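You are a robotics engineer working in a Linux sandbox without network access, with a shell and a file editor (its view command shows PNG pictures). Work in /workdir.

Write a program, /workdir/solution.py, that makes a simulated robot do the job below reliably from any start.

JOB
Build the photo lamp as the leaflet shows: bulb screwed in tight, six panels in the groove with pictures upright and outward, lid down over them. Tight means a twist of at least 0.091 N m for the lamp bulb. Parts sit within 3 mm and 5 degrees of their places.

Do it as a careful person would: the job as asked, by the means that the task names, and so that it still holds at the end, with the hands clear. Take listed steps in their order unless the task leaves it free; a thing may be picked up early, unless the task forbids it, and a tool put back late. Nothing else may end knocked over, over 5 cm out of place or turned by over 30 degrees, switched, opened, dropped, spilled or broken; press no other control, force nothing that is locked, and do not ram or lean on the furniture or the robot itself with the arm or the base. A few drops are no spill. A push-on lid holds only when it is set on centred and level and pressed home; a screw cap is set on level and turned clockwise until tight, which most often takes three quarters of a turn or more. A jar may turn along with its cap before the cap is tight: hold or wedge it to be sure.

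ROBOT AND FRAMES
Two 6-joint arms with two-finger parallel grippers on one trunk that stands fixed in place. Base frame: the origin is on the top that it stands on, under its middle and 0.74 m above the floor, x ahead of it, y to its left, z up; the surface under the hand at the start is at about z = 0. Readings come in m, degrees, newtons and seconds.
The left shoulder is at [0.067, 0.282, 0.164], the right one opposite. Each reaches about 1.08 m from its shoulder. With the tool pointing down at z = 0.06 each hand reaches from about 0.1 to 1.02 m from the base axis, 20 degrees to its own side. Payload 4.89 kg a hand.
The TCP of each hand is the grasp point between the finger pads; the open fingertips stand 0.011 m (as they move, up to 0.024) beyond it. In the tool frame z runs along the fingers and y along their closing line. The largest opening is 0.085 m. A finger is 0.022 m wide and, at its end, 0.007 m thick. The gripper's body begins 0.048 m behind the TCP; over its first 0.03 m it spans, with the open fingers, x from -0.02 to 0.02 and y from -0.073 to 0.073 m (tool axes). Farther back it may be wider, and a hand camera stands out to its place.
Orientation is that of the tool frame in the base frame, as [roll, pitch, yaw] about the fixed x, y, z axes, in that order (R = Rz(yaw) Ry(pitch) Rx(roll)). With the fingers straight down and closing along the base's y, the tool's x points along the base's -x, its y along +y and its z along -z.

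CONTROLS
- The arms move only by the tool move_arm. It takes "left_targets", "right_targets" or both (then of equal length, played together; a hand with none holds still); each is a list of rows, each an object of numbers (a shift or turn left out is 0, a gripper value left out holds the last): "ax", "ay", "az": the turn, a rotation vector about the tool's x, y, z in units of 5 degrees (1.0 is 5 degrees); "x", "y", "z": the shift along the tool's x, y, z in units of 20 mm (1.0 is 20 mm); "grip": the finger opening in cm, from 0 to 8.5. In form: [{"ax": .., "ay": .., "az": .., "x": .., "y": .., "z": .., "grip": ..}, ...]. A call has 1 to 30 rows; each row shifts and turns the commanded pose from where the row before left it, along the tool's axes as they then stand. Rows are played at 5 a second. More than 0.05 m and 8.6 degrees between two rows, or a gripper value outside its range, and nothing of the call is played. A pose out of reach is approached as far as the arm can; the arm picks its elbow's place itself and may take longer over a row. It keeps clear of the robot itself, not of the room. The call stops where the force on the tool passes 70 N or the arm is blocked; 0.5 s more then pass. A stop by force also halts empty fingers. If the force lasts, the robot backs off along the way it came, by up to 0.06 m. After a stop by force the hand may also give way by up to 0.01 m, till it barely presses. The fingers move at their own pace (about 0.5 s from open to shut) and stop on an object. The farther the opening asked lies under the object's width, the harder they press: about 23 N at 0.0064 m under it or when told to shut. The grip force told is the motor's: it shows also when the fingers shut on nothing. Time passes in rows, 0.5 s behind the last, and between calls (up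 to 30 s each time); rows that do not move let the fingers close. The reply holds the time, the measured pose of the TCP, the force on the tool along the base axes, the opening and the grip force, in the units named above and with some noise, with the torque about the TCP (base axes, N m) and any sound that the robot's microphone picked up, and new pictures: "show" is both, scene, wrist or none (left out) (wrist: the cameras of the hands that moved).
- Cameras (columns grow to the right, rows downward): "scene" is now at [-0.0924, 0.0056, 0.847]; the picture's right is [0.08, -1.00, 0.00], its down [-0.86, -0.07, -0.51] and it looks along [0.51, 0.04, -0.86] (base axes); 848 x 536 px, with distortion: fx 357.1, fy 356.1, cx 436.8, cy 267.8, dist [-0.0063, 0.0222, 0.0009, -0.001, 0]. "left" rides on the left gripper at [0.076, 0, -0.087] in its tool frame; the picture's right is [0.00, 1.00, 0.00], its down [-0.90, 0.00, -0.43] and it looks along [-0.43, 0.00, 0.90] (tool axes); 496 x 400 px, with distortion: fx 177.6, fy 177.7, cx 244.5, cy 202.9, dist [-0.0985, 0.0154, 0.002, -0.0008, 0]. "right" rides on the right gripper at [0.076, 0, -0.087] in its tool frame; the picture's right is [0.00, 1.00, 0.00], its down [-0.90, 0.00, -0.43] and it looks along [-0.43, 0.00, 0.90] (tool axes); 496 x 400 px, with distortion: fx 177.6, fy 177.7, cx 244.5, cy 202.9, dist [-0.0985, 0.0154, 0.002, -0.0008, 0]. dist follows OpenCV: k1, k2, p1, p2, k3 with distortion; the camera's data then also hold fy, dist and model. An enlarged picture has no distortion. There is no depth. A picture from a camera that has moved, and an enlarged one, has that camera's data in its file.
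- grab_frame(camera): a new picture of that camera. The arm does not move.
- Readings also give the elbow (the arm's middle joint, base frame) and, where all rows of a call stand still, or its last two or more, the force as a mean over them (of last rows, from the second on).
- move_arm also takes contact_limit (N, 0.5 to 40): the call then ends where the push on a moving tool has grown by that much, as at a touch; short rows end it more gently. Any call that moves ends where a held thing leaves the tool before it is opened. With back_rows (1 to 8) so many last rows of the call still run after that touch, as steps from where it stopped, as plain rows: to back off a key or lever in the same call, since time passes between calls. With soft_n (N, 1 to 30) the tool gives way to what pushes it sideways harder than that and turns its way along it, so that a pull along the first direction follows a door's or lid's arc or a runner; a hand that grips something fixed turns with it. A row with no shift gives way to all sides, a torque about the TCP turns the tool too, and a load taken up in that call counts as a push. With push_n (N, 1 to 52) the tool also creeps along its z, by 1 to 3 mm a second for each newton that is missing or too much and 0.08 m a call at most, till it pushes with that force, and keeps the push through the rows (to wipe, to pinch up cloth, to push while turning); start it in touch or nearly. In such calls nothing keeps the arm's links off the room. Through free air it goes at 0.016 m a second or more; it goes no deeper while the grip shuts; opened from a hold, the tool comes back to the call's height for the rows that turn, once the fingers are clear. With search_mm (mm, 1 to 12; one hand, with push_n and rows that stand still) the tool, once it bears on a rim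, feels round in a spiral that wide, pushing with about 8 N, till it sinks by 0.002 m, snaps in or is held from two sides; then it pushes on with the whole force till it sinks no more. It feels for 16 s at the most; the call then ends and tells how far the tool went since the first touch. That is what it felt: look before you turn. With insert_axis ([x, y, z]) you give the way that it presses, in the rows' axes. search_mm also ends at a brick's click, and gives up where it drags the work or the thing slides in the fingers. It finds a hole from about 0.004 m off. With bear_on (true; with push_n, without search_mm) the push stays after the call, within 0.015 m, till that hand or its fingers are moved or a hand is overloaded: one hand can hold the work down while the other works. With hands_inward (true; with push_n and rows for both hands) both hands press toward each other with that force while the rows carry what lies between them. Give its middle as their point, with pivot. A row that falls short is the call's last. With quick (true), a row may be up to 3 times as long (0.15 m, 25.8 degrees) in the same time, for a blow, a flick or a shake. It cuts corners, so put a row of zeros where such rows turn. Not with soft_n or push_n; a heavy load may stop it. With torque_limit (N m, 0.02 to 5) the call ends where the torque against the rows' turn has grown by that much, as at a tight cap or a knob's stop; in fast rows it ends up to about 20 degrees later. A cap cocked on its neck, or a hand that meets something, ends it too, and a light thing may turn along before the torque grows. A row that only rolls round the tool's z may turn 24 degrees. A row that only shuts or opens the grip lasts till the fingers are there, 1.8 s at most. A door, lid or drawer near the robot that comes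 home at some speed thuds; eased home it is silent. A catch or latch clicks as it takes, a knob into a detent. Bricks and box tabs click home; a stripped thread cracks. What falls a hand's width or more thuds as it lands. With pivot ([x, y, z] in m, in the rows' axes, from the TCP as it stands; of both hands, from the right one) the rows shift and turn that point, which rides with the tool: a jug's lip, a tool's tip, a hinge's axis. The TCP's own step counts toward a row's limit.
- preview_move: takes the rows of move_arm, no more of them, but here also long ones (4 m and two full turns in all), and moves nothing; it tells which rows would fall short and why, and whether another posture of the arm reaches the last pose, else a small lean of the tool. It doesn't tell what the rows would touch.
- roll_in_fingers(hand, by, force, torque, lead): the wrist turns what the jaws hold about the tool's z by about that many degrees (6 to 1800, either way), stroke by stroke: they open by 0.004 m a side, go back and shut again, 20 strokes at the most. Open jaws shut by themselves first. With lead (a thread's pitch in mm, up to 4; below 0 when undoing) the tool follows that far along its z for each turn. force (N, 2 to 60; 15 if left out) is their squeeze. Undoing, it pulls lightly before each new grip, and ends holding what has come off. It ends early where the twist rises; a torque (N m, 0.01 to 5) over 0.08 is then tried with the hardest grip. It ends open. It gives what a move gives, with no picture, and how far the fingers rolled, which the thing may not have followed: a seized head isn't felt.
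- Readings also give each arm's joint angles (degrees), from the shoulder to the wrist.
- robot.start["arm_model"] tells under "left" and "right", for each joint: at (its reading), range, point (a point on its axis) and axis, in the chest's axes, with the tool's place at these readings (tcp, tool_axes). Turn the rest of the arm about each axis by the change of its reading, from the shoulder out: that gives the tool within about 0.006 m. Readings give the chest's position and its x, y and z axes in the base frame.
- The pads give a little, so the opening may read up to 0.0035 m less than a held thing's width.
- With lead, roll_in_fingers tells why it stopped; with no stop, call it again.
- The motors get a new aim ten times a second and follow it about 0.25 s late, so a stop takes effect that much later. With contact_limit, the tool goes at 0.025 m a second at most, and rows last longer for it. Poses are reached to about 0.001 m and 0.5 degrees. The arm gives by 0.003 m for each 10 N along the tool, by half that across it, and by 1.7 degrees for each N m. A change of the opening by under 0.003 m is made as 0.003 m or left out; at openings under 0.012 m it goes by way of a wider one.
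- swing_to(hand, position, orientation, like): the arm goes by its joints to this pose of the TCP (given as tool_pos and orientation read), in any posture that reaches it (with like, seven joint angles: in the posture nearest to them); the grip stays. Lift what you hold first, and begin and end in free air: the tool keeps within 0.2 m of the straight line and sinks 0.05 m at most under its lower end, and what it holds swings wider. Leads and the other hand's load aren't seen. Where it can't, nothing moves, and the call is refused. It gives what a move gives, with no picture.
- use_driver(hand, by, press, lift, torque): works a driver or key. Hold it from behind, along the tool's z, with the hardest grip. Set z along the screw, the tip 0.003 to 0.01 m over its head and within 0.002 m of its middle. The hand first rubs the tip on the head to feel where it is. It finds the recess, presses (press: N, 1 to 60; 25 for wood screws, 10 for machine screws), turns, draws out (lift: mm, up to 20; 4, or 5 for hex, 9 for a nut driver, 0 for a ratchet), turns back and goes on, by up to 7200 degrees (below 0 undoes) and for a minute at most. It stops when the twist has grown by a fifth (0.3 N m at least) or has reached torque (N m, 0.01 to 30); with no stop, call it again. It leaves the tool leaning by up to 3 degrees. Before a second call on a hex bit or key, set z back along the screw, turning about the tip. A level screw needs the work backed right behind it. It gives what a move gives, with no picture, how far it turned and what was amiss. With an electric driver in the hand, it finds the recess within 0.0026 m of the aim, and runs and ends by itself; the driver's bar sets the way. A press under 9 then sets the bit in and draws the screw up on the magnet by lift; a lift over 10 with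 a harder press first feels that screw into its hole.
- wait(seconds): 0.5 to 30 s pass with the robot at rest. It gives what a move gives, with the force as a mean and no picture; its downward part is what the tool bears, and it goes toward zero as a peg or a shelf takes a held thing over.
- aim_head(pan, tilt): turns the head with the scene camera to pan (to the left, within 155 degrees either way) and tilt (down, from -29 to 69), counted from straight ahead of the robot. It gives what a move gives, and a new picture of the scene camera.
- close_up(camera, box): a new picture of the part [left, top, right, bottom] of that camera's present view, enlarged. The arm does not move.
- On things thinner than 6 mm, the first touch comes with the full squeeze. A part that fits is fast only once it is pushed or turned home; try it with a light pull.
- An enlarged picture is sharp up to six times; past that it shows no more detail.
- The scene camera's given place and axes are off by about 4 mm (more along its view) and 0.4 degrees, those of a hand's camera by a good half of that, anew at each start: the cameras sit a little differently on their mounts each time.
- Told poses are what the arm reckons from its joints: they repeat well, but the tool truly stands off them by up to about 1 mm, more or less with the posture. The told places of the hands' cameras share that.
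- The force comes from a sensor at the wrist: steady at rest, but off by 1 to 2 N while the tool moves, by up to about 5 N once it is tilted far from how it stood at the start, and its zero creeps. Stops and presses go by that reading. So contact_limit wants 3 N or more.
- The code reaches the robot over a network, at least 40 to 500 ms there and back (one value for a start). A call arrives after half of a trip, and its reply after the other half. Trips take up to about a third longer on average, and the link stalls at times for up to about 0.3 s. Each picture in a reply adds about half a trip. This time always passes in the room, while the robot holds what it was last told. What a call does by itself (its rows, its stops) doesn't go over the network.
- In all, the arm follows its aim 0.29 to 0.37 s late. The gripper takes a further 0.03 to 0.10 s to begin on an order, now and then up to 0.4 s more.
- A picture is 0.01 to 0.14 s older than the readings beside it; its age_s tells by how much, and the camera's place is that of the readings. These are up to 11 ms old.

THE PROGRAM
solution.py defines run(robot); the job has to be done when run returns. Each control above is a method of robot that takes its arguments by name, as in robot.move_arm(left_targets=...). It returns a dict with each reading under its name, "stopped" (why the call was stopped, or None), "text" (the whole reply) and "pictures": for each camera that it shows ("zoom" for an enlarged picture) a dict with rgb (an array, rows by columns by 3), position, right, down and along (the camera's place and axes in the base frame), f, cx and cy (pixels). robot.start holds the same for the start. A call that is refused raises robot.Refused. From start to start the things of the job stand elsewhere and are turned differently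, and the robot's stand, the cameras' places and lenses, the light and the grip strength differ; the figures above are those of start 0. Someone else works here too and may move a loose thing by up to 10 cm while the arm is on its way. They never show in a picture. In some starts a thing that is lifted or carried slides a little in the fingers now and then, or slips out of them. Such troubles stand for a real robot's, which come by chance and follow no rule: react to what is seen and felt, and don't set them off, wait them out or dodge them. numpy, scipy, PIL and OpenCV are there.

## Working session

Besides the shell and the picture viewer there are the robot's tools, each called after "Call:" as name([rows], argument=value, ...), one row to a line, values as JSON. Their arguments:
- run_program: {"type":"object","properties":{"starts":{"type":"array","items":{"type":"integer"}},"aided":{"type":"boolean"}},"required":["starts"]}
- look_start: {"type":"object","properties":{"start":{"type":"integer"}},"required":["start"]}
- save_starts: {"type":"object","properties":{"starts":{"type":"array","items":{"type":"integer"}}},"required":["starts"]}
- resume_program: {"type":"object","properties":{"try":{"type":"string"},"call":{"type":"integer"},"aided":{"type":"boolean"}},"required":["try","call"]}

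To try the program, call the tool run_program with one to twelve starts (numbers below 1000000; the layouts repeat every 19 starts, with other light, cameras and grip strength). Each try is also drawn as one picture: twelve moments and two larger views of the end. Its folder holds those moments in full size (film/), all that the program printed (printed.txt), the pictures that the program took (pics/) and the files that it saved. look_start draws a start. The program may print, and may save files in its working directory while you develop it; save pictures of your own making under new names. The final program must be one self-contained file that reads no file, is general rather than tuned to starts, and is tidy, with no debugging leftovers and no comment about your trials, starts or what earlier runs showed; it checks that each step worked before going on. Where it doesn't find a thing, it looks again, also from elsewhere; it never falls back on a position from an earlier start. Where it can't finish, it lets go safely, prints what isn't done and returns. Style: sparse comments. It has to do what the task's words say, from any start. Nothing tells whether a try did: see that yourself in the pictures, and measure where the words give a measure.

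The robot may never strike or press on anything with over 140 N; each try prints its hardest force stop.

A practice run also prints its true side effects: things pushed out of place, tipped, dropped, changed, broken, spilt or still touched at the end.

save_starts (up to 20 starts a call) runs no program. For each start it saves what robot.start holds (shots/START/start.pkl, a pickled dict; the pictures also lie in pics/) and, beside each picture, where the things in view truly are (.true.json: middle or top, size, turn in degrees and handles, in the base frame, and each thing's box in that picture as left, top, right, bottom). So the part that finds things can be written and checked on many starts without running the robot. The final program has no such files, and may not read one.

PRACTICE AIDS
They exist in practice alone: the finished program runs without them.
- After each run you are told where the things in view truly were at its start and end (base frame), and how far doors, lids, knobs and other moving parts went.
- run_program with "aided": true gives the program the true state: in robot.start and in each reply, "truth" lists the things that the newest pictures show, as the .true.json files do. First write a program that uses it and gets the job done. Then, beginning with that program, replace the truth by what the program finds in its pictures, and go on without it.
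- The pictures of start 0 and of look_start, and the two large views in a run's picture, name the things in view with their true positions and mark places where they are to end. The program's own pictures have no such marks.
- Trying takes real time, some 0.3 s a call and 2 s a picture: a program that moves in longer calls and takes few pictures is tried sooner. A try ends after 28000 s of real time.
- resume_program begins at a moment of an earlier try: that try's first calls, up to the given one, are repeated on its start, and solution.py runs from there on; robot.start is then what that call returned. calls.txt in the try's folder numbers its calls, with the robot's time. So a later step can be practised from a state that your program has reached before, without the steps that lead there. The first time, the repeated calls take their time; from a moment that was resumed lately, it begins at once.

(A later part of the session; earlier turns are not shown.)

```bash
cd /workdir && cat src/10_core.py src/20_arm.py
```

```text
"""Builds the photo lamp: bulb, six panels, lid."""
import copy
from collections import Counter
from contextlib import suppress
from itertools import combinations, product

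import cv2
import numpy as np
from scipy.ndimage import gaussian_filter1d, map_coordinates
from scipy.optimize import least_squares
from scipy.spatial.distance import cdist
from scipy.spatial.transform import Rotation

# Sizes of the parts, in metres. Hexagons are given by their apothem.
PLATE, PLATE_Z, RIM = 0.0535, 0.024, 0.0646
GROOVE, GROOVE_Z = 0.0559, 0.012
SOCKET_Z = 0.040
PANEL = np.array([0.0590, 0.004, 0.090])
BOARD_Z, HOLDER_Z = 0.009, 0.023
HOLDERS = [np.array([x, y, 0.0]) for y in (-0.05, 0.05) for x in (0.055, 0.0, -0.055)]
BULB_R, BULB_LENGTH, COLLAR, DOME, PITCH = 0.013, 0.066, 0.018, 0.053, 0.0028
BULB_HOME, RING_Z = 0.027, 0.021
LID_TOP, KNOB_TOP, KNOB_R = 0.012, 0.034, 0.0125

X, Y, Z = np.eye(3)


class Trouble(Exception):
    """A step did not work."""


class Blocked(Trouble):
    """No pose or way could be planned; nothing has gone wrong with the things."""


# ---------------------------------------------------------------- geometry

def unit(v):
    return v / np.linalg.norm(v, axis=-1, keepdims=True)


def turn(vector):
    return Rotation.from_rotvec(vector, degrees=True).as_matrix()


def turn_of(R):
    return Rotation.from_matrix(R).as_rotvec(degrees=True)


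def pose(p=(0, 0, 0), R=np.eye(3)):
    T = np.eye(4)
    T[:3, :3], T[:3, 3] = R, p
    return T


def flat(x, y, yaw, z=0.0):
    return pose([x, y, z], turn(yaw * Z))


def nudge(T, step):
    """T shifted (m) and turned (degrees) in its own axes."""
    return T @ pose(step[:3], turn(step[3:6]))


def shifted(T, d):
    return pose(d) @ T


def backed(T, distance):
    return T @ pose(-distance * Z)


def apply(T, P):
    return np.asarray(P) @ T[:3, :3].T + T[:3, 3]


def inv(T):
    return np.linalg.inv(T)


def heading(v):
    return np.degrees(np.arctan2(v[1], v[0]))


def angle(a, b):
    return np.degrees(np.arccos(np.clip(unit(a) @ unit(b), -1, 1)))


def align(a, b):
    """The shortest turn from direction a to b."""
    return turn(angle(a, b) * unit(np.cross(a, b) + 1e-12))


def wrap(a, period=360.0):
    return (a + period / 2) % period - period / 2


def gap(A, B):
    """Distance and angle between two poses."""
    return np.linalg.norm(A[:3, 3] - B[:3, 3]), np.linalg.norm(turn_of(A[:3, :3].T @ B[:3, :3]))


def downward(p, yaw):
    """Tool pose with the fingers down; the camera is on the side opposite to the heading yaw."""
    return pose(p, turn(yaw * Z) @ np.diag([-1.0, 1.0, -1.0]))


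def corners(low, high):
    return np.array([[x, y, z] for x in (low[0], high[0]) for y in (low[1], high[1]) for z in (low[2], high[2])])


def segment(a, b, count, margin=0.08):
    """Points and tangents along a straight edge."""
    a, b = np.asarray(a, float), np.asarray(b, float)
    s = np.linspace(margin, 1 - margin, count)[:, None]
    return np.c_[a + s * (b - a), np.tile(unit(b - a), (count, 1))]


def hexagon(apothem, z):
    a = np.radians(60 * np.arange(6))
    return np.c_[np.cos(a), np.sin(a), 0 * a] * apothem / np.cos(np.pi / 6) + z * Z


def outline(points, count):
    return np.vstack([segment(a, b, count) for a, b in zip(points, np.roll(points, -1, 0))])


def circle(radius, z, count):
    a = np.linspace(0, 2 * np.pi, count, endpoint=False)
    return np.c_[radius * np.cos(a), radius * np.sin(a), z + 0 * a, -np.sin(a), np.cos(a), 0 * a]


def rectangle(a, b, z):
    return np.array([[a, b, z], [-a, b, z], [-a, -b, z], [a, -b, z]])


def grid(*ranges):
    return np.stack(np.meshgrid(*ranges, indexing="ij"), -1).reshape(-1, len(ranges))


def steps(limit, step):
    count = int(round(limit / step))
    return step * np.arange(-count, count + 1)


def placed(T, edges):
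    return np.c_[apply(T, edges[:, :3]), edges[:, 3:6] @ T[:3, :3].T]


def beads(a, b, radius):
    """Balls (x, y, z, radius) along a line."""
    a, b = np.asarray(a, float), np.asarray(b, float)
    s = np.linspace(0, 1, int(np.linalg.norm(b - a) / max(0.7 * radius, 0.012)) + 2)[:, None]
    return np.c_[a + s * (b - a), np.full(len(s), radius)]


def carried(T, balls):
    return np.c_[apply(T, balls[:, :3]), balls[:, 3]]


def distances(balls, others):
    """For each of the others, the gap to the nearest ball."""
    return (cdist(balls[:, :3], others[:, :3]) - balls[:, 3:]).min(0) - others[:, 3]


# ---------------------------------------------------------------- pictures

def brightness(rgb):
    return np.log(rgb.mean(-1) + 8)


def darkness(rgb):
    return -brightness(rgb)


def whiteness(rgb):
    return np.log(rgb[..., 2] + 8)


def woodiness(rgb):
    return np.log((rgb[..., 0] + 8) / (rgb[..., 2] + 8))


def slopes(image, blur, knee):
    """The gradient, with lengths that level off at 1 beyond `knee`."""
    image = cv2.GaussianBlur(image.astype(np.float32), (0, 0), blur)
    g = np.dstack([cv2.Sobel(image, cv2.CV_32F, 1, 0), cv2.Sobel(image, cv2.CV_32F, 0, 1)]) / 8
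    return g / (np.linalg.norm(g, axis=2, keepdims=True) + knee)


class View:
    """A picture with its camera. The hulls of the hand (`own`) and of things (`hidden`) cover what lies behind them."""

    def __init__(self, picture, mount=np.zeros(6), white=None):
        self.rgb = np.asarray(picture["rgb"], np.float32)
        self.size = np.array(self.rgb.shape[1::-1])
        axes = np.c_[picture["right"], picture["down"], picture["along"]]
        self.told = pose(picture["position"], Rotation.from_matrix(axes).as_matrix())
        self.focal = np.array([picture["f"], picture.get("fy", picture["f"])])
        self.centre = np.array([picture["cx"], picture["cy"]])
        self.dist, self.white = picture.get("dist"), white
        self.own, self.hidden = [], []
        self.remount(mount)

    def remount(self, mount):
        self.T = nudge(self.told, mount)
        self.eye = self.T[:3, 3]

    def through(self, channel):
        """The same view in one channel."""
        view = copy.copy(self)
        view.rgb = 100 * channel(cv2.GaussianBlur(self.rgb, (0, 0), 0.7))[..., None]
        return view

    def pixels(self, P):
        c = (np.asarray(P) - self.eye) @ self.T[:3, :3]
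        xy = c[..., :2] / np.maximum(c[..., 2:], 1e-3)
        if self.dist is not None:
            k1, k2, p1, p2, k3 = self.dist
            xy = np.clip(xy, -3, 3)
            x, y = xy[..., 0], xy[..., 1]
            r = x * x + y * y
            g = 1 + r * (k1 + r * (k2 + r * k3))
            xy = np.stack([x * g + 2 * p1 * x * y + p2 * (r + 2 * x * x),
                           y * g + 2 * p2 * x * y + p1 * (r + 2 * y * y)], -1)
        return xy * self.focal + self.centre

    def cover(self, hulls):
        mask = np.zeros(self.rgb.shape[:2], np.uint8)
        for hull in hulls:
            uv = np.clip(self.pixels(hull), -8000, 8000).round().astype(np.int32)
            cv2.fillConvexPoly(mask, cv2.convexHull(uv), 1)
        return mask

    def free(self):
        mask = cv2.dilate(self.cover(self.own + self.hidden), np.ones((5, 5), np.uint8)) == 0
        mask[:3], mask[-3:], mask[:, :3], mask[:, -3:] = False, False, False, False
        return mask

    def sees(self, P):
        uv = np.clip(self.pixels(P).round(), 0, self.size - 1).astype(int)
        return self.free()[uv[..., 1], uv[..., 0]]

    def sample(self, uv, image=None):
        image = self.rgb if image is None else image
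        at = [uv[..., 1], uv[..., 0]]
        return np.stack([map_coordinates(image[..., k], at, order=1, mode="nearest")
                         for k in range(image.shape[2])], -1)

    def colours(self, P):
        return self.sample(self.pixels(P))

    def plan(self, middle, half, step):
        """The level plane through `middle` seen from above: colours, visibility and places."""
        a, b = (np.arange(-h, h + step / 2, step) for h in np.broadcast_to(half, 2))
        P = np.stack(np.broadcast_arrays(a[None, :], b[:, None], 0.0), -1) + middle
        uv = self.pixels(P).astype(np.float32)
        scale = step * self.focal[0] / np.linalg.norm(middle - self.eye)
        image = cv2.GaussianBlur(self.rgb, (0, 0), max(0.4 * scale, 0.5))
        return cv2.remap(image, uv[..., 0], uv[..., 1], cv2.INTER_LINEAR, borderMode=cv2.BORDER_REPLICATE), self.sees(P), P

    def best_shift(self, shapes, shifts, channel, blur, signed=True):
        """Tries each wire shape at each shift on the gradient of a channel: (score, shape's index, shift)."""
        field = slopes(channel(self.rgb), blur, 0.03 / blur) * self.free()[..., None]
        best = (-1.0, 0, shifts[0])
        for k, edges in enumerate(shapes):
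            P = edges[None, :, :3] + shifts[:, None]
            uv = self.pixels(P)
            along = unit(self.pixels(P + 1e-4 * edges[:, 3:6]) - uv + 1e-9)
            u, v = np.moveaxis(np.clip(uv.round(), 0, self.size - 1).astype(int), -1, 0)
            rise = field[v, u, 0] * along[..., 1] - field[v, u, 1] * along[..., 0]
            score = (rise if signed else np.abs(rise)).mean(1)
            if score.max() > best[0]:
                best = (score.max(), k, shifts[score.argmax()])
        return best

    def edges(self, edges, signs, reach):
        """Finds the strongest edge across each model edge point, within `reach` pixels.

        Sign 1 wants the side left of the tangent brighter, -1 darker, 0 takes any change of colour."""
        uv = self.pixels(edges[:, :3])
        along = unit(self.pixels(edges[:, :3] + 1e-4 * edges[:, 3:6]) - uv + 1e-9)
        across = np.c_[along[:, 1], -along[:, 0]]
        s = np.arange(-reach - 2, reach + 2.01, 0.5)
        line = uv[:, None] + s[None, :, None] * across[:, None]
        profile = sum(self.sample(line + k * along[:, None]) for k in (-1.5, 0, 1.5)) / 3
        slope = 2 * gaussian_filter1d(profile, 1.8, axis=1, order=1, mode="nearest")
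        signs = np.broadcast_to(signs, len(edges))[:, None]
        strength = np.where(signs == 0, np.sqrt((slope ** 2).mean(2)), signs * slope.mean(2))
        k = (strength[:, 4:-4] * (1 - 0.4 * (s[4:-4] / reach) ** 2)).argmax(1) + 4
        rows = np.arange(len(k))
        a, b, c = strength[rows, k - 1], strength[rows, k], strength[rows, k + 1]
        offset = s[k] + 0.5 * np.clip(0.5 * (a - c) / np.minimum(a - 2 * b + c, -1e-6), -1, 1)
        seen = self.sees(edges[:, :3])
        found = seen & (b > 0.8 + 0.015 * profile[rows, k].mean(1))
        return uv + offset[:, None] * across, across, found, seen


class Fit:
    """Least squares of a wire model on the edges of some views.

    model(x, view) gives edge points with tangents, and their signs; `slack` is how far x may stray from zero."""

    def __init__(self, views, model, slack, reaches=(8, 4, 2)):
        slack = np.asarray(slack, float)
        scaled = np.zeros(len(slack))
        for reach in reaches:
            hits = [view.edges(*model(scaled * slack, view), reach) for view in views]

            def misses(s):
                return [((view.pixels(model(s * slack, view)[0][:, :3]) - uv) * across).sum(1)[found]
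                        for view, (uv, across, found, _) in zip(views, hits)]

            def residuals(s):
                r = np.concatenate(misses(s)) / (0.2 * reach)
                return np.r_[np.sign(r) * np.sqrt(np.log1p(r * r)), s]

            scaled = least_squares(residuals, scaled, max_nfev=15, ftol=1e-4).x
        self.x = scaled * slack
        self.seen = [hit[3] for hit in hits]
        self.good = [hit[2].copy() for hit in hits]
        for good, miss in zip(self.good, misses(scaled)):
            good[good] = np.abs(miss) < 1.0
        self.count = sum(good.sum() for good in self.good)
        self.share = self.count / max(sum(seen.sum() for seen in self.seen), 1)


# ---------------------------------------------------------------- arms

CAMERA = pose([0.0757, 0, -0.087], turn(-25.48 * Y) @ turn(90 * Z))

HAND = np.vstack([beads(-0.242 * Z, -0.10 * Z, 0.045), beads([0, -0.054, -0.066], [0, 0.054, -0.066], 0.022),
                  beads([0.04, 0, -0.11], [0.078, 0, -0.09], 0.028)])
FINGERS = beads([0, -0.04, -0.005], [0, 0.04, -0.005], 0.025)
LINK_RADII = 0.06, 0.065, 0.05, 0.05, 0.05
FARTHEST = 0.61
SPARE = 0.013


def fingertip(width):
    """How far the fingertips stand beyond the TCP."""
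    return 0.0245 - 0.0135 * (width / 0.085) ** 2


def finger_hulls(width):
    """Convex pieces of the gripper, in tool axes."""
    tip, half = fingertip(width), width / 2
    pieces = [corners([-0.02, -0.073, -0.078], [0.02, 0.073, -0.048])]
    for side in (1, -1):
        pad = corners([-0.012, half, tip - 0.04], [0.012, half + 0.009, tip + 0.001])
        link = np.vstack([corners([-0.016, half + 0.005, tip - 0.04], [0.016, half + 0.022, tip - 0.018]),
                          corners([-0.02, 0.012, -0.07], [0.02, 0.05 + 0.6 * half, -0.05])])
        pieces += [pad * [1, side, 1], link * [1, side, 1]]
    return pieces


def gripper_points(width):
    return np.vstack([np.linspace(a, b, 6) for hull in finger_hulls(width) for a, b in combinations(hull, 2)])


def finger_room(T, points, shut, opened):
    """The gap between these points and the fingers on their way in along z, and from open to shut."""
    x, y, z = apply(inv(T), points).T
    tip = fingertip(shut)
    wide = np.interp(z, [-0.048, tip - 0.025, tip - 0.018], [0.02, 0.016, 0.011])
    outer = np.interp(z, [-0.063, -0.0265, tip - 0.025, tip], [0.073, *(opened / 2 + np.array([0.032, 0.012, 0.008]))])
    inner = np.interp(z, [-0.048, -0.02], [-0.01, shut / 2])
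    return np.max([np.abs(x) - wide, np.abs(y) - outer, inner - np.abs(y), z - tip], axis=0).min()


def route(A, B, spin=0.0, step=0.04, swing=8.0):
    """Poses on the straight way from A to B, with `spin` more degrees about the tool's z."""
    normal = np.cross(A[:3, 2], B[:3, 2])
    lean = angle(A[:3, 2], B[:3, 2]) * unit(normal + 1e-12)
    roll = heading((turn(lean) @ A[:3, :3]).T @ B[:3, 0]) + spin
    shift = B[:3, 3] - A[:3, 3]
    count = int(np.ceil(max(np.linalg.norm(shift) / step, np.hypot(np.linalg.norm(lean), roll) / swing, 1) - 1e-9))
    return [pose(A[:3, 3] + s * shift, turn(s * lean) @ A[:3, :3] @ turn(s * roll * Z))
            for s in np.arange(1, count + 1) / count]


def rows_of(start, poses):
    rows = []
    for A, B in zip([start] + poses, poses):
        D = inv(A) @ B
        values = np.r_[D[:3, 3] / 0.02, turn_of(D[:3, :3]) / 5]
        rows.append(dict(zip(("x", "y", "z", "ax", "ay", "az"), map(float, values))))
    return rows


class Arm:
    def __init__(self, robot, name, readings):
        self.robot, self.name, self.readings = robot, name, readings
        self.side = 1 if name == "left" else -1
        chest = np.array(readings["chest position"])
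        self.root = chest + robot.start["arm_model"][name]["point"][0]
        self.lens = robot.start["pictures"][name]
        self.mount = np.zeros(6)
        self.white = None
        self.load = self.held = self.thickness = None
        self.refused = []
        self.bias = np.eye(4)
        self.aim = self.tool

    def read(self, what):
        return self.readings[f"{self.name}_{what}"]

    @property
    def tool(self):
        """The told pose, corrected so that it agrees with the hand's last picture."""
        R = Rotation.from_euler("xyz", self.read("orientation"), degrees=True).as_matrix()
        return self.bias @ pose(self.read("tool_pos"), R)

    @property
    def calibrated(self):
        return self.white is not None

    @property
    def width(self):
        return self.read("grip_width")

    def solve(self, T):
        """Joint angles (base, shoulder, elbow, pitch, bend, roll) and link points for a tool pose, or None."""
        mirror = np.array([1, -self.side, 1])
        z, x = T[:3, 2] * mirror, T[:3, 0] * mirror
        wrist = (T[:3, 3] - self.root) * mirror - 0.242 * z
        radius = np.hypot(*wrist[:2])
        if radius < 0.14:
            return None
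        base = heading(wrist) - np.degrees(np.arcsin(0.134 / radius))
        ahead, inward = turn(base * Z).T[:2]
        link = unit(np.cross(z, inward))
        hub = wrist - 0.1 * link - 0.127 * inward
        length = np.hypot(hub @ ahead, hub[2])
        if not 0.13 < length < 0.81:
            return None
        elbow = np.degrees(np.arccos((length ** 2 - 0.425 ** 2 - 0.392 ** 2) / (2 * 0.425 * 0.392)))
        lift = np.arctan2(hub @ ahead, hub[2]) - np.arccos((length ** 2 + 0.425 ** 2 - 0.392 ** 2) / (2 * 0.425 * length))
        pitch = np.degrees(lift) + elbow + 90 - np.degrees(np.arctan2(link @ ahead, link[2]))
        roll = np.degrees(np.arctan2(np.cross(-link, x) @ z, -link @ x))
        joints = np.array([base, np.degrees(lift), elbow, wrap(pitch - 100) + 100, angle(z, inward), roll])
        knee = 0.425 * (np.sin(lift) * ahead + np.cos(lift) * Z)
        points = np.array([0.138 * inward, knee + 0.138 * inward, knee, hub, wrist - 0.1 * link, wrist])
        return joints, points * mirror + self.root

    def body(self, T):
        """Balls that fill the arm and the hand, without the fingers."""
        solution = self.solve(T)
        if solution is None:
            return carried(T, HAND)
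        points = solution[1]
        links = [beads(a, b, radius) for a, b, radius in zip(points, points[1:], LINK_RADII)]
        return np.vstack([beads(self.root, 1.15 * points[0] - 0.15 * self.root, 0.075), *links, carried(T, HAND)])

    def self_room(self, T, extra):
        """How far the hand and its load are from the zone that the controller keeps clear round the shoulder."""
        solution = self.solve(T)
        if solution is None:
            return 0.0
        shoulder, elbow = solution[1][:2]
        zone = np.vstack([beads(self.root * [1, 1, 0], self.root, 0.08), beads(shoulder, elbow, 0.082),
                          beads(self.root, 1.15 * shoulder - 0.15 * self.root, 0.08)])
        return distances(carried(T, np.vstack([HAND, FINGERS, extra])), zone).min()

    def room(self, T, obstacles, extra=np.zeros((0, 4))):
        """Distances to each obstacle, the arm's own shoulder, the bench and the wall; `extra` balls ride with the tool."""
        balls = np.vstack([self.body(T), carried(T, extra)])
        x, _, z, radius = balls.T
        return np.r_[distances(balls, obstacles), self.self_room(T, extra), (z - radius).min(), FARTHEST - (x + radius).max()]

    def reaches(self, T, spare=0.0):
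        solution = self.solve(T)
        low, high = np.array([[-165, -92, 8, -60, 15, -172], [165, 108, 159, 268, 165, 172]])
        if any(np.all(np.less(gap(T, bad), (0.02, 8))) for bad in self.refused):
            return False
        return solution is not None and bool(np.all((solution[0] > low + spare) & (solution[0] < high - spare)))

    def can_follow(self, start, poses):
        if not all(self.reaches(T) for T in poses):
            return False
        solutions = [solution[0] for solution in map(self.solve, [start] + poses) if solution]
        return len(solutions) < 2 or np.abs(np.diff(solutions, axis=0)).max() < 60

    def way(self, stops, **pace):
        """Poses through these stops that keep the joints in range, or None."""
        poses = []
        for A, B in zip(stops, stops[1:]):
            if len(stops) > 2 and np.allclose(A, B):
                continue
            legs = (route(A, B, spin, **pace) for spin in (0, 360, -360))
            leg = next((leg for leg in legs if self.can_follow(A, leg)), None)
            if leg is None:
                return None
            poses += leg
        return poses

    def send(self, rows, **options):
        try:
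            self.readings.update(self.robot.move_arm(**{self.name + "_targets": rows}, **options))
        except self.robot.Refused as refusal:
            raise Trouble(f"the robot refused a move: {refusal}") from None
        return self.readings["stopped"]

    def check_hold(self):
        if self.load is not None and self.width < 0.6 * self.thickness:
            name, self.load = self.load, None
            raise Trouble(f"the {name} slipped out of the fingers")

    def follow(self, poses, grip=None, **options):
        """Plays the poses; returns why the arm stopped, or None."""
        for k in range(0, len(poses), 30):
            part = poses[k:k + 30]
            rows = rows_of(self.aim, part)
            if grip is not None and k == 0:
                rows[0]["grip"] = 100 * grip
            stopped = self.send(rows, **options)
            short = not stopped and "out of reach" in self.readings["text"] and gap(self.tool, part[-1])[0] > 0.004
            self.aim = self.tool if stopped or short else part[-1]
            self.check_hold()
            if short:
                self.refused.append(part[-1])
                raise Trouble(f"the {self.name} arm fell short of its aim")
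            if stopped:
                return stopped
        return None

    def play(self, poses, grip=None):
        stopped = self.follow(poses, grip)
        if stopped:
            raise Trouble(stopped)

    def move(self, goal, grip=None, step=0.02):
        self.play(route(self.aim, goal, step=step), grip)

    def rebase(self):
        """In free air the tool is where it was told to be."""
        if gap(self.tool, self.aim)[0] > 0.002:
            self.aim = self.tool

    def settle(self, goal, step=0.02):
        """Moves to the goal, allowing for how far the tool now stands off its aim."""
        self.move(goal @ inv(self.tool) @ self.aim, step=step)

    def feel(self, goal, force=5.0, step=0.004):
        """Settles at the goal unless it touches something on the way; tells whether it did."""
        before = np.array(self.read("wrist_force"))
        stopped = self.follow(route(self.aim, goal @ inv(self.tool) @ self.aim, step=step), contact_limit=force)
        return stopped is not None or np.linalg.norm(self.read("wrist_force") - before) > 0.7 * force

    def search(self):
        """Presses down lightly and feels round for an opening."""
        self.send([{}] * 3, push_n=6, search_mm=3, insert_axis=[float(v) for v in -self.aim[2, :3]])
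        self.aim = self.tool
        self.check_hold()

    def wipe(self, way):
        """Moves sideways while it presses lightly along the fingers."""
        self.send([{}] * 5 + rows_of(self.aim, route(self.aim, shifted(self.aim, way), step=np.linalg.norm(way) / 24)), push_n=6, soft_n=9)
        self.aim = self.tool

    def grip(self, width):
        self.send([{"grip": 100 * width}])

    def close_on(self, name, T, width):
        """Shuts the fingers on a thing at T that should be this wide."""
        for opening in (width - 0.012, 0.0) if width > 0.04 else (0.0,):
            self.grip(opening)
            if abs(self.width - width) > max(0.002, 0.15 * width):
                self.grip(min(width + 0.014, 0.085))
                raise Trouble(f"the fingers missed the {name}")
        self.load, self.held, self.thickness = name, inv(self.tool) @ T, width

    def let_go(self, opening):
        self.load = None
        self.grip(opening)

    def take_from(self, giver, G, width):
        """Grips what the other hand holds at G, where it is this wide; that hand lets go and draws back."""
        self.move(backed(giver.thing @ G, 0.035), width + SPARE)
        if self.feel(giver.thing @ G, 4.0) and gap(self.tool, giver.thing @ G)[0] > 0.003:
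            self.move(backed(self.aim, 0.06), step=0.012)
            raise Trouble(f"something is in the way of the fingers at the {giver.load}")
        self.close_on(giver.load, giver.thing, width)
        giver.let_go(giver.thickness + SPARE)
        giver.move(backed(giver.aim, 0.06), step=0.015)

    @property
    def thing(self):
        """The pose of what the fingers hold."""
        return self.tool @ self.held

    def slides(self, most=0.015):
        """Where it would be, had it slid towards the fingertips."""
        return [shifted(self.thing, d * self.tool[:3, 2]) for d in np.arange(0, most + 0.001, 0.005)]

    def accept(self, results):
        """Takes over the best fit (pose, fit) of the held thing; one far from the present pose has to be clearly better."""
        T, fit = max(results, key=lambda result: result[1].share - 15 * min(gap(result[0], self.thing)[0], 0.008))
        print("held", self.load, (inv(self.thing) @ T)[:3, 3] * 1000, turn_of((inv(self.thing) @ T)[:3, :3]), fit.share, fit.count)
        if fit.share > 0.52:
            self.held = inv(self.tool) @ T
        return fit.share > 0.52

    def look(self, points=None):
        """A picture of the hand's camera: whole, or enlarged so that it holds these points."""
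        self.readings.update(self.robot.wait(seconds=0.5))
        self.check_hold()
        if points is None:
            picture = self.robot.grab_frame(camera=self.name)["pictures"][self.name]
        else:
            lens = View(self.lens)
            lens.told = self.tool @ CAMERA
            lens.remount(self.mount)
            uv = lens.pixels(points)
            low, high = np.clip([uv.min(0) - 4, uv.max(0) + 4], 0, lens.size)
            half = np.maximum((high - low) / 2, [42, 34])
            middle = np.clip((low + high) / 2, half, lens.size - half)
            box = [int(v) for v in np.r_[middle - half, middle + half]]
            picture = self.robot.close_up(camera=self.name, box=box)["pictures"]["zoom"]
        view = View(picture, self.mount, self.white)
        correction = view.told @ inv(CAMERA) @ inv(self.tool)
        self.bias, self.aim = correction @ self.bias, correction @ self.aim
        view.own = [apply(self.tool, hull) for hull in finger_hulls(self.width)]
        return view
```

```bash
cd /workdir && cat src/30_see.py
```

```text
# ---------------------------------------------------------------- finding the parts

BENCH = np.array([0.33, -0.08, 0.0]), np.array([0.30, 0.66])


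def peaks(score, count, radius):
    score = score.copy()
    for _ in range(count):
        i, j = np.unravel_index(score.argmax(), score.shape)
        yield i, j
        cv2.circle(score, (int(j), int(i)), int(radius), -9.0, -1)


def vote(view, channel, edges, z, yaws, count=3, area=BENCH, step=0.002):
    """The best places (score, pose) for a level outline whose left side is high in the channel."""
    rgb, seen, P = view.plan(area[0] * [1, 1, 0] + z * Z, area[1], step)
    field = slopes(channel(rgb), 1.0, 0.03) * seen[..., None]
    half = int(np.linalg.norm(edges[:, :2], axis=1).max() / step) + 2
    best, which = np.full(seen.shape, -9, np.float32), np.zeros(seen.shape)
    for yaw in yaws:
        e = placed(flat(0, 0, yaw), edges)
        j, i = (e[:, :2] / step + half).round().astype(int).T
        score = 0
        for k, weights in enumerate((-e[:, 4], e[:, 3])):
            kernel = np.zeros((2 * half + 1,) * 2, np.float32)
            np.add.at(kernel, (i, j), weights / len(e))
            score = score + cv2.filter2D(field[..., k], -1, kernel, borderType=cv2.BORDER_CONSTANT)
        which[score > best] = yaw
        best = np.maximum(best, score)
    return [(best[i, j], flat(*P[i, j, :2], which[i, j])) for i, j in peaks(best, count, 0.04 / step)]


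def slid(T, x):
    return nudge(T, [x[0], x[1], 0, 0, 0, x[2]])


def silhouette(edges, low, eye):
    """Of an upright prism with these top edges: the lower edge of each side that faces the eye, else the upper one."""
    facing = ((eye - edges[:, :3]) * np.cross(edges[:, 3:6], Z)).sum(1) > 0
    edges = edges.copy()
    edges[facing, 2] = low
    return edges


def reverse(edges):
    return edges * [1, 1, 1, -1, -1, -1]


def nearest_match(view, T, edges, channel, spread=0.016, swing=6):
    """The place near T where these edges of a thing on the bench fit best."""
    pixel = np.linalg.norm(view.eye - T[:3, 3]) / view.focal[0]
    poses = [slid(T, [0, 0, yaw]) for yaw in steps(swing, 2)]
    shifts = grid(steps(spread, 0.001), steps(spread, 0.001), [0.0])
    _, k, shift = view.best_shift([placed(P, edges) for P in poses], shifts, channel, max(1.0, 0.0007 / pixel))
    return shifted(poses[k], shift)


def same_way(T, like, period):
    """T turned by a multiple of its symmetry to lie closest to `like`."""
    off = heading(T[:3, :3].T @ like[:3, 0])
    return T @ flat(0, 0, off - wrap(off, period))


# The base: origin on the bench, x towards a corner.

PLATE_EDGES = outline(hexagon(PLATE, PLATE_Z), 20)
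RIM_EDGES = outline(hexagon(RIM, PLATE_Z), 14)


def base_hull(B, top=PLATE_Z):
    return apply(B, np.vstack([hexagon(RIM + 0.002, 0), hexagon(RIM + 0.002, top)]))


def groove(B, face):
    """Where a panel's foot belongs; y points outward."""
    return B @ flat(0, 0, 30 + 60 * face) @ flat(GROOVE, 0, -90, GROOVE_Z)


def base_outline(B, eye, filled=()):
    """Its edges, and which of them lie against the inside of a panel. A panel on the near side shows its own edge."""
    edges = np.vstack([PLATE_EDGES, reverse(silhouette(RIM_EDGES, 0, apply(inv(B), eye)))])
    walled = np.zeros(len(edges), bool)
    for face in filled:
        side = slice(20 * face, 20 * face + 20)
        if apply(inv(groove(B, face)), eye)[1] > 0:
            edges[side, :2] *= (GROOVE + PANEL[1] / 2) / PLATE
        else:
            walled[side] = True
    return edges, walled


def fit_base(view, B, filled=(), slack=(0.002, 0.002, 2), reaches=(5, 3, 2)):
    """Shadows blur the corner between plate and panel, but their hues differ."""
    edges, walled = base_outline(B, view.eye, filled)
    parts = {view: edges[~walled]}
    if walled.any():
        parts[view.through(woodiness)] = reverse(edges[walled])
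    fit = Fit(list(parts), lambda x, view: (placed(slid(B, x), parts[view]), 1), slack, reaches)
    return slid(B, fit.x), fit


def base_guesses(view, area=BENCH):
    edges = np.vstack([PLATE_EDGES, reverse(RIM_EDGES)])
    return [B for score, B in vote(view, brightness, edges, PLATE_Z, steps(30, 3), 4, area) if score > 0.2]


def fit_plate(view, B):
    """The base's pose as it seems to a camera that may sit askew, or None."""
    fit = Fit([view], lambda x, _: (placed(nudge(B, x), PLATE_EDGES), 1), [0.005] * 3 + [3] * 3, (max(3, view.focal[0] / 60), 5, 3, 2))
    return nudge(B, fit.x) if fit.good[0].mean() > 0.65 else None


def find_base(view, area=BENCH):
    for B in base_guesses(view, area):
        if fit_plate(view, B) is not None:
            return fit_base(view, B, reaches=(max(3, view.focal[0] / 60), 3))[0]
    return None


def calibrate(views, bases):
    """The camera's true seat on the hand, from views of the base: (mount, base, miss in pixels)."""
    tips = hexagon(PLATE, PLATE_Z)
    seen = [view.pixels(apply(B, tips)) for view, B in zip(views, bases)]
    start = flat(*bases[0][:2, 3], heading(bases[0][:3, 0]))
    scale = np.array([0.003] * 3 + [0.25, 0.2, 0.12] + [0.02, 0.02, 5])

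    def residuals(s):
        x = s * scale
        for view in views:
            view.remount(x[:6])
        P = apply(slid(start, x[6:]), tips)
        return np.r_[np.concatenate([(view.pixels(P) - uv).ravel() for view, uv in zip(views, seen)]) / 0.4, s]

    s = least_squares(residuals, np.zeros(9)).x
    miss = 0.4 * np.sqrt(np.mean(residuals(s)[:-9] ** 2))
    return s[:6] * scale[:6], slid(start, s[6:] * scale[6:]), miss


def switch_face(views, B):
    """The side of the base that bears the red switch."""
    patch = grid(steps(0.006, 0.001), [0.0095, 0.011], np.arange(-0.006, 0.006, 0.001))
    redness = np.zeros(6)
    for face in range(6):
        P = apply(groove(B, face), patch)
        for view in views:
            r, g, b = view.colours(P).T + 6
            redness[face] = max(redness[face], np.percentile(np.log(r / np.maximum(g, b)) * view.sees(P), 85))
    return int(redness.argmax())


# The panel board: origin on the bench, x across the panels.

BOARD_EDGES = outline(rectangle(0.075, 0.098, BOARD_Z), 24)
HOLDER_EDGES = np.vstack([outline(rectangle(0.0088, 0.0355, HOLDER_Z) + h, 7) for h in HOLDERS])


def board_hull(D):
    return apply(D, corners([-0.075, -0.098, 0], [0.075, 0.098, 0.1]))


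def holder(D, k):
    """The foot of the panel in holder k; y points to the board's front."""
    return D @ flat(*HOLDERS[k][:2], 90, BOARD_Z)


def track_board(view, D):
    eye = apply(inv(D), view.eye)
    edges = np.vstack([silhouette(BOARD_EDGES, 0, eye), reverse(silhouette(HOLDER_EDGES, BOARD_Z, eye))])
    D = nearest_match(view, D, edges, woodiness)
    fit = Fit([view.through(woodiness)], lambda x, _: (placed(slid(D, x), edges), 1), (0.002, 0.002, 2), (4, 2))
    return slid(D, fit.x), fit


def find_board(view, area=BENCH):
    edges = np.vstack([BOARD_EDGES, reverse(HOLDER_EDGES[np.abs(HOLDER_EDGES[:, 4]) > 0.5])])
    for score, D in vote(view, woodiness, edges, BOARD_Z + 0.004, steps(90, 3), area=area):
        D, fit = track_board(view, D)
        if score > 0.2 and fit.share > 0.45:
            return D
    return None


def find_wood(views, place):
    """Points on top of the boards round a place."""
    P = grid(steps(0.21, 0.003), steps(0.21, 0.003), [BOARD_Z]) + place
    return P[sum(view.sees(P) * np.sign(woodiness(view.colours(P)) - woodiness(view.white) - 0.3) for view in views) > 0]


# A panel: origin at the middle of its foot, z up, y through the picture.

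PANEL_MIDDLE = pose(PANEL[2] / 2 * Z)


def panel_hull(T, play=0.0, low=0.0):
    """With `play`, it takes in how far the top may lean."""
    return apply(T, np.vstack([rectangle(PANEL[0] / 2, 0.002, low), rectangle(PANEL[0] / 2 + play / 2, 0.002 + play, PANEL[2])]))


def panel_foot(view, T, spread=0.014):
    """A held panel shows edge-on, as a plain strip that ends at its foot: how far that seems off towards the camera."""
    side = np.sign(apply(inv(T), view.eye)[0])
    tick = 0.25 * np.linalg.norm(view.eye - T[:3, 3]) / view.focal[0]
    s = steps(spread, tick)
    strip = np.array([view.colours(apply(T, np.outer(side * (PANEL[0] / 2 + s), X) + y * Y)) for y in (-0.001, 0, 0.001)])
    strip /= strip[:, :16].mean() + 20
    change = 4 * np.linalg.norm(gaussian_filter1d(strip, 4, axis=1, order=1, mode="nearest"), axis=2).mean(0)
    clutter = np.cumsum(np.maximum(change - 0.02, 0)) / 4
    k = np.argmax(np.log1p(change[16:] / 0.02) - 12 * clutter[:-16]) + 16
    return s[k] if change[k] > 0.02 else spread


def panel_sideways(view, T):
    """T, leaning in the fingers as the long edges of that strip show."""
    x = np.sign(apply(inv(T), view.eye)[0]) * PANEL[0] / 2
    edges = np.vstack([segment([x, y, 0], [x, y, 0.06], 30, 0.03) for y in (-0.002, 0.002)])
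    top = pose(PANEL[2] * Z)

    def leaning(x):
        return nudge(T @ top, [0, x[0], 0, x[1], 0, 0]) @ inv(top)

    fit = Fit([view], lambda x, _: (placed(leaning(x), edges), 0), [0.0003, 0.5], (4, 2))
    print("sideways", fit.x, fit.share, fit.count)
    return leaning(fit.x) if fit.share > 0.5 else T


def panel_lean(view, T, spread=0.009):
    """How far the top of the panel standing at T lies off along its y, and how clearly it shows."""
    tick = 0.0001
    s = steps(spread + 0.002, tick)
    P = apply(T, grid(steps(0.024, 0.002), s, [PANEL[2]]))
    strip = view.colours(P).reshape(-1, len(s), 3)
    seen = view.sees(P).reshape(-1, len(s)).all(1)
    if seen.sum() < 6:
        return 0.0, 0.0
    profile = strip[seen].mean(0)
    rise = gaussian_filter1d(profile, 3, axis=0, order=1, mode="nearest") * 10 / profile.mean()
    width = int(round(PANEL[1] / tick))
    score = np.sqrt(np.maximum(rise[:-width].mean(1), 0.01) * np.maximum(-rise[width:].min(1), 0.01))
    return s[score.argmax() + width // 2], score.max()


def panel_skin(cell):
    """Points on a panel about its middle, each with its share of the surface as an outward vector."""
    counts = np.ceil(PANEL / cell).astype(int)
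    parts = []
    for k, side in product(range(3), (0.5, -0.5)):
        P = grid(*([side] if i == k else (np.arange(n) + 0.5) / n - 0.5 for i, n in enumerate(counts))) * PANEL
        parts.append(np.c_[P, np.tile(2 * side * np.eye(3)[k] * PANEL[1] / PANEL[k] / len(P), (len(P), 1))])
    return np.vstack(parts)


def middle_of(T):
    return (T @ PANEL_MIDDLE)[:3, 3]


def skin_of(T):
    return apply(T @ PANEL_MIDDLE, panel_skin(0.005)[:, :3])


def panel_colours(view):
    """1 where the picture is warmer than the base's white but less so than wood, else -1; 0 where it is hidden."""
    tint = np.log(cv2.GaussianBlur(view.rgb, (0, 0), 1.0) + 8) - np.log(view.white + 8)
    return np.clip(np.minimum(tint @ [-1, 4, -3] - 0.05, 0.25 - tint @ [1, 0, -1]) / 0.03, -1, 1) * view.free()


def panel_shows(views, T):
    """How much of what the pictures show at a panel's place has its colour, from -1 to 1."""
    values = np.concatenate([view.sample(view.pixels(skin_of(T)), panel_colours(view)[..., None]) for view in views])
    return values.sum() / max(np.abs(values).sum(), 1)


def search_panel(views, middle, spread):
    """The pose of a loose panel that covers the most of its colour in all views, by breeding random guesses."""
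    maps = [panel_colours(view) for view in views]

    def colour(P, blur):
        for view, image in zip(views, maps):
            u, v = np.moveaxis(np.clip(view.pixels(P).round(), 0, view.size - 1).astype(int), -1, 0)
            yield view.eye, cv2.GaussianBlur(image, (0, 0), blur * view.focal[0] / np.linalg.norm(view.eye - middle))[v, u]

    def cover(p, R, cell):
        skin = panel_skin(cell)
        P = p[:, None] + skin[:, :3] @ R.transpose(0, 2, 1)
        total = 0
        for eye, value in colour(P, cell / 4):
            facing = np.maximum(np.einsum("nij,ni->nj", R, unit(eye - p)) @ skin[:, 3:].T, 0)
            total += (value * facing * np.sum((eye - middle) ** 2) / ((eye - P) ** 2).sum(2)).sum(1)
        return total / len(views) + 30 * np.minimum(P[..., 2].min(1) + 0.001, 0)

    rng = np.random.default_rng(0)
    p = grid(steps(spread, 0.006), steps(spread, 0.006), np.arange(0.002, 0.06, 0.008)) + middle * [1, 1, 0]
    p = p[rng.choice(np.argsort(-sum(value for _, value in colour(p, 0.01)))[:len(p) // 25 + 60], 20000)]
    angles = np.c_[rng.normal(rng.choice([0, 0, 90], len(p)), 10), rng.normal(90, 3 + 1200 * p[:, 2]), rng.uniform(0, 360, len(p))]
    R = Rotation.from_euler("yxz", angles, degrees=True).as_matrix()
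    for size in np.geomspace(0.008, 0.0004, 18):
        cell = np.clip(4 * size, 0.004, 0.015)
        score = cover(p, R, cell)
        best = np.argsort(-score)[:int(size / 0.0001)]
        parents = rng.choice(best, int(100000 * cell))
        noise = rng.normal(0, size, (len(parents), 6)) * rng.random((len(parents), 1))
        p, R = np.r_[p[best], p[parents] + noise[:, :3]], np.r_[R[best], R[parents] @ turn(1500 * noise[:, 3:])]
    return score.max(), pose(p[0], R[0]) @ inv(PANEL_MIDDLE)


def panel_face(T, eye):
    """The face that the eye sees, in the panel's axes: x across it, y along it, z out of it."""
    side = np.sign(apply(inv(T), eye)[1])
    return PANEL_MIDDLE @ pose(side * PANEL[1] / 2 * Y, turn(-90 * side * X))


def panel_outline(T, eye):
    face = panel_face(T, eye)
    edges = outline(rectangle(PANEL[0] / 2, PANEL[2] / 2, 0), 16)
    return placed(face, silhouette(edges, -PANEL[1], apply(inv(T @ face), eye)))


def fit_panel(views, T, slack=(0.002, 0.002, 0.002, 2, 2, 2), reaches=(5, 3, 2)):
    def moved(x):
        return nudge(T @ PANEL_MIDDLE, x) @ inv(PANEL_MIDDLE)

    shapes = {view: panel_outline(T, view.eye) for view in views}
    fit = Fit(views, lambda x, view: (placed(moved(x), shapes[view]), 0), slack, reaches)
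    return moved(fit.x), fit


def rested(T):
    """A loose panel's pose, made flat where it lies nearly so on a level surface, and kept above the bench."""
    middle, up = middle_of(T), np.sign(T[2, 1]) * T[:3, 1]
    for z in np.array([0, BOARD_Z, PLATE_Z]) + PANEL[1] / 2:
        if abs(middle[2] - z) < 0.002 and up[2] > 0.994:
            return pose([*middle[:2], z], align(up, Z) @ T[:3, :3]) @ inv(PANEL_MIDDLE)
    return shifted(T, -min(skin_of(T)[:, 2].min(), 0) * Z)


def read_panel(views, T):
    """The turn that puts the picture at +y and upright, or None. The margin under the picture is the wider one."""
    frame = reverse(outline(rectangle(0.0265, 0.0342, 0), 16))
    shifts = grid(steps(0.0015, 0.0005), [0.0], steps(0.004, 0.0002)) @ T[:3, :3].T
    sightings = []
    for view in views:
        face = panel_face(T, view.eye)
        score, _, shift = view.best_shift([placed(T @ face, frame)], shifts, brightness, 1.2)
        print("reading", round(score, 2), round(shift @ T[:3, 2] * 1000, 1), unit(apply(inv(T @ face), view.eye))[2].round(2))
        if score > 0.35 and unit(apply(inv(T @ face), view.eye))[2] > 0.55:
            sightings.append([face[1, 2], shift @ T[:3, 2]])
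    front, up = np.mean(sightings or [[0, 0]], axis=0)
    if abs(front) < 0.5 or not 0.0007 < abs(up) < 0.003:
        return None
    return PANEL_MIDDLE @ pose(R=np.diag(np.sign([front * up, front, up]))) @ inv(PANEL_MIDDLE)


# The lid: origin at the middle of its lower edge, x towards a corner.

LID_EDGES = outline(hexagon(RIM, LID_TOP), 16)


def lid_hull(T):
    return apply(T, np.vstack([hexagon(RIM + 0.001, 0), hexagon(RIM + 0.001, LID_TOP), KNOB_TOP * Z]))


def fit_lid(views, T, slack=(0.005, 0.005, 0.005, 6, 6, 3), reaches=(12, 6, 3, 2)):
    shapes = {id(view): np.vstack([silhouette(LID_EDGES, 0, apply(inv(T), view.eye)), circle(0.011, KNOB_TOP, 24)]) for view in views}
    signs = np.r_[-np.ones(len(LID_EDGES)), np.zeros(24)]
    fit = Fit(views, lambda x, view: (placed(nudge(T, x), shapes[id(view)]), signs), slack, reaches)
    return nudge(T, fit.x), fit


def find_lid(view, area=BENCH, z=BOARD_Z, least=0.5):
    score, T = vote(view, darkness, LID_EDGES, z + LID_TOP, steps(30, 3), 1, area)[0]
    print("lid vote", z, score, T[:3, 3])
    return shifted(T, z * Z) if score > least else None


# The bulb: origin at the tip of its thread, z towards the dome.

def bulb_hull(T):
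    rings = ((0.004, 0), (0.0135, 0.015), (0.0135, 0.058), (0.007, BULB_LENGTH + 0.001))
    return apply(T, np.vstack([circle(r, z, 12)[:, :3] for r, z in rings]))


def bulb_outline(T, eye):
    """Its silhouette in its own axes, running anticlockwise as the eye sees it."""
    eye = apply(inv(T), eye)
    near = np.hypot(*eye[:2])
    facing = flat(0, 0, heading(eye))
    edge = np.arccos(min(BULB_R / max(near, 1e-6), 0.9))
    x, y = BULB_R * np.cos(edge), BULB_R * np.sin(edge)
    parts = [segment([x, y, COLLAR], [x, y, DOME], 16), segment([x, -y, DOME], [x, -y, COLLAR], 16)]

    sight = np.array([near, 0, eye[2] - DOME])
    toward, sine = unit(sight), BULB_R / np.linalg.norm(sight)
    up = np.cross(toward, Y)
    a = np.linspace(0.15, np.pi - 0.15, 20)[:, None]
    rim = 0.985 * BULB_R * (sine * toward + np.sqrt(1 - sine ** 2) * (np.cos(a) * Y + np.sin(a) * up))
    parts.append(np.c_[DOME * Z + rim, np.cos(a) * up - np.sin(a) * Y])

    slant = np.degrees(np.arctan2(near, eye[2] - COLLAR))
    radius, z, side = (BULB_R, COLLAR, 1) if slant < 35 else (0.0095, 0.013, 1 if slant < 90 else -1)
    a = np.linspace(-1.0, 1.0, 10)
    parts.append(np.c_[side * radius * np.cos(a), radius * np.sin(a), z + 0 * a, -side * np.sin(a), np.cos(a), 0 * a])
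    return placed(facing, np.vstack(parts))


def fit_bulb(views, T, slack, reaches=(8, 4, 2)):
    """slack is for shifts along and turns about the bulb's axes; the turns are about its middle."""
    def moved(x):
        return nudge(T @ pose(0.035 * Z), np.r_[x, 0]) @ pose(-0.035 * Z)

    shapes = {id(view): bulb_outline(T, view.eye) for view in views}
    fit = Fit(views, lambda x, view: (placed(moved(x), shapes[id(view)]), 0), slack, reaches)
    return moved(fit.x), fit


def stands_upright(bulb):
    return bulb[2, 2] > 0.7


def lying_bulb(middle, yaw):
    """x points down, z along the heading yaw."""
    axis = turn(yaw * Z) @ X
    return pose(middle - 0.04 * axis, np.c_[-Z, np.cross(axis, -Z), axis])


def thread_shows(view, T):
    """How clearly ridges, and an outline on both sides, show where the thread should be."""
    T = T @ flat(0, 0, heading(apply(inv(T), view.eye)))
    ridges = brightness(view.colours(apply(T, grid([0.005], steps(0.003, 0.001), np.arange(0.003, 0.0115, 0.0007)))))
    ridges = ridges.reshape(7, -1).mean(0)
    left, inner_left, inner_right, right = (
        np.log(view.colours(apply(T, grid([0.0], y + steps(0.001, 0.001), 0.007 + steps(0.003, 0.001)))).mean(0) + 8)
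        for y in (-0.0105, -0.004, 0.004, 0.0105))
    return np.median(np.abs(ridges[2:] - ridges[:-2])) * np.linalg.norm([left - inner_left, right - inner_right], axis=1).min()


def white_spots(view, count=5):
    """Middles of white patches about as wide as the bulb, clearest first."""
    step = 0.002
    rgb, seen, P = view.plan(BENCH[0] + (BOARD_Z + BULB_R) * Z, BENCH[1], step)
    white = whiteness(rgb)
    small, large = (cv2.morphologyEx(white, cv2.MORPH_OPEN, cv2.getStructuringElement(cv2.MORPH_ELLIPSE, (k, k)))
                    for k in (9, 23))
    score = cv2.GaussianBlur((small - large) * (small - np.median(white[seen]) > 0) * seen, (0, 0), 4)
    return [P[i, j] for i, j in peaks(score, count, 0.045 / step) if score[i, j] > 0.06]


def find_bulb(view, spot, spread=0.018, floor=BOARD_Z):
    """The bulb near a spot of the picture, lying or standing in its ring: (score, pose), or None."""
    def at(z):
        return view.eye + (spot - view.eye) * (z - view.eye[2]) / (spot[2] - view.eye[2])

    shifts = grid(steps(spread, 0.002), steps(spread, 0.002), [0.0])
    blur = max(1.0, 0.0012 * view.focal[0] / np.linalg.norm(spot - view.eye))
    lying = [lying_bulb(at(floor + BULB_R), yaw) for yaw in range(0, 360, 10)]
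    first = lying[view.best_shift([placed(T, bulb_outline(T, view.eye)) for T in lying], shifts, whiteness, blur)[1]]
    middle, yaw = apply(first, 0.04 * Z), heading(first[:3, 2])
    guesses = [(lying_bulb(middle, yaw + flip), [0.004, 0.004, 0.004, 8, 1]) for flip in (0, 180)]
    guesses.append((pose(at(floor + 0.041) - 0.04 * Z), [0.004, 0.004, 0.001, 2, 2]))
    results = []
    for T, slack in guesses:
        shape = placed(T, bulb_outline(T, view.eye))
        T = shifted(T, view.best_shift([shape], shifts, whiteness, blur)[2])
        T, fit = fit_bulb([view], T, slack, (3 * blur, 1.5 * blur, 2))
        score = view.best_shift([placed(T, bulb_outline(T, view.eye))], np.zeros((1, 3)), whiteness, 1.5)[0]
        if not stands_upright(T):
            T = max(T, T @ pose(0.079 * Z, turn(180 * X)), key=lambda T: thread_shows(view, T))
            body, thread = (np.median(brightness(view.colours(apply(T, grid(steps(0.003, 0.003), steps(0.003, 0.003), z)))))
                            for z in ([0.03, 0.04, 0.05], [0.003, 0.005, 0.007]))
            score += 0.3 * np.clip(body - thread - 0.35, -1, 0)
        results.append((score * (0.5 + 0.5 * fit.share), T))
    return max(results, key=lambda result: result[0])


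def find_ring(view, spot, spread=0.05):
    """Points on top of the bulb's ring, if that is near this spot."""
    edges = np.vstack([reverse(circle(0.012, RING_Z, 24)), circle(0.0074, RING_Z, 16)])
    shifts = grid(steps(spread, 0.001), steps(spread, 0.001), [0.0]) + spot * [1, 1, 0]
    score, _, shift = view.best_shift([edges], shifts, woodiness, 1.5)
    print("ring", score, shift)
    return edges[:, :3] + shift if score > 0.45 else np.zeros((0, 3))


# The leaflet: origin at the middle of its foot, x to its back.

def leaflet_points(T, step=0.02):
    y, z = grid(steps(0.22, step), np.arange(0, 0.281, step)).T
    return apply(T, np.c_[0.4 * z, y, z])


def find_leaflet(view):
    foot = segment(0.21 * Y, -0.21 * Y, 100, 0)
    score, T = vote(view, brightness, foot, 0.0, steps(36, 1.5), 1, (np.array([0.46, -0.1, 0]), [0.16, 0.6]), 0.004)[0]
    return T if score > 0.4 else None
```

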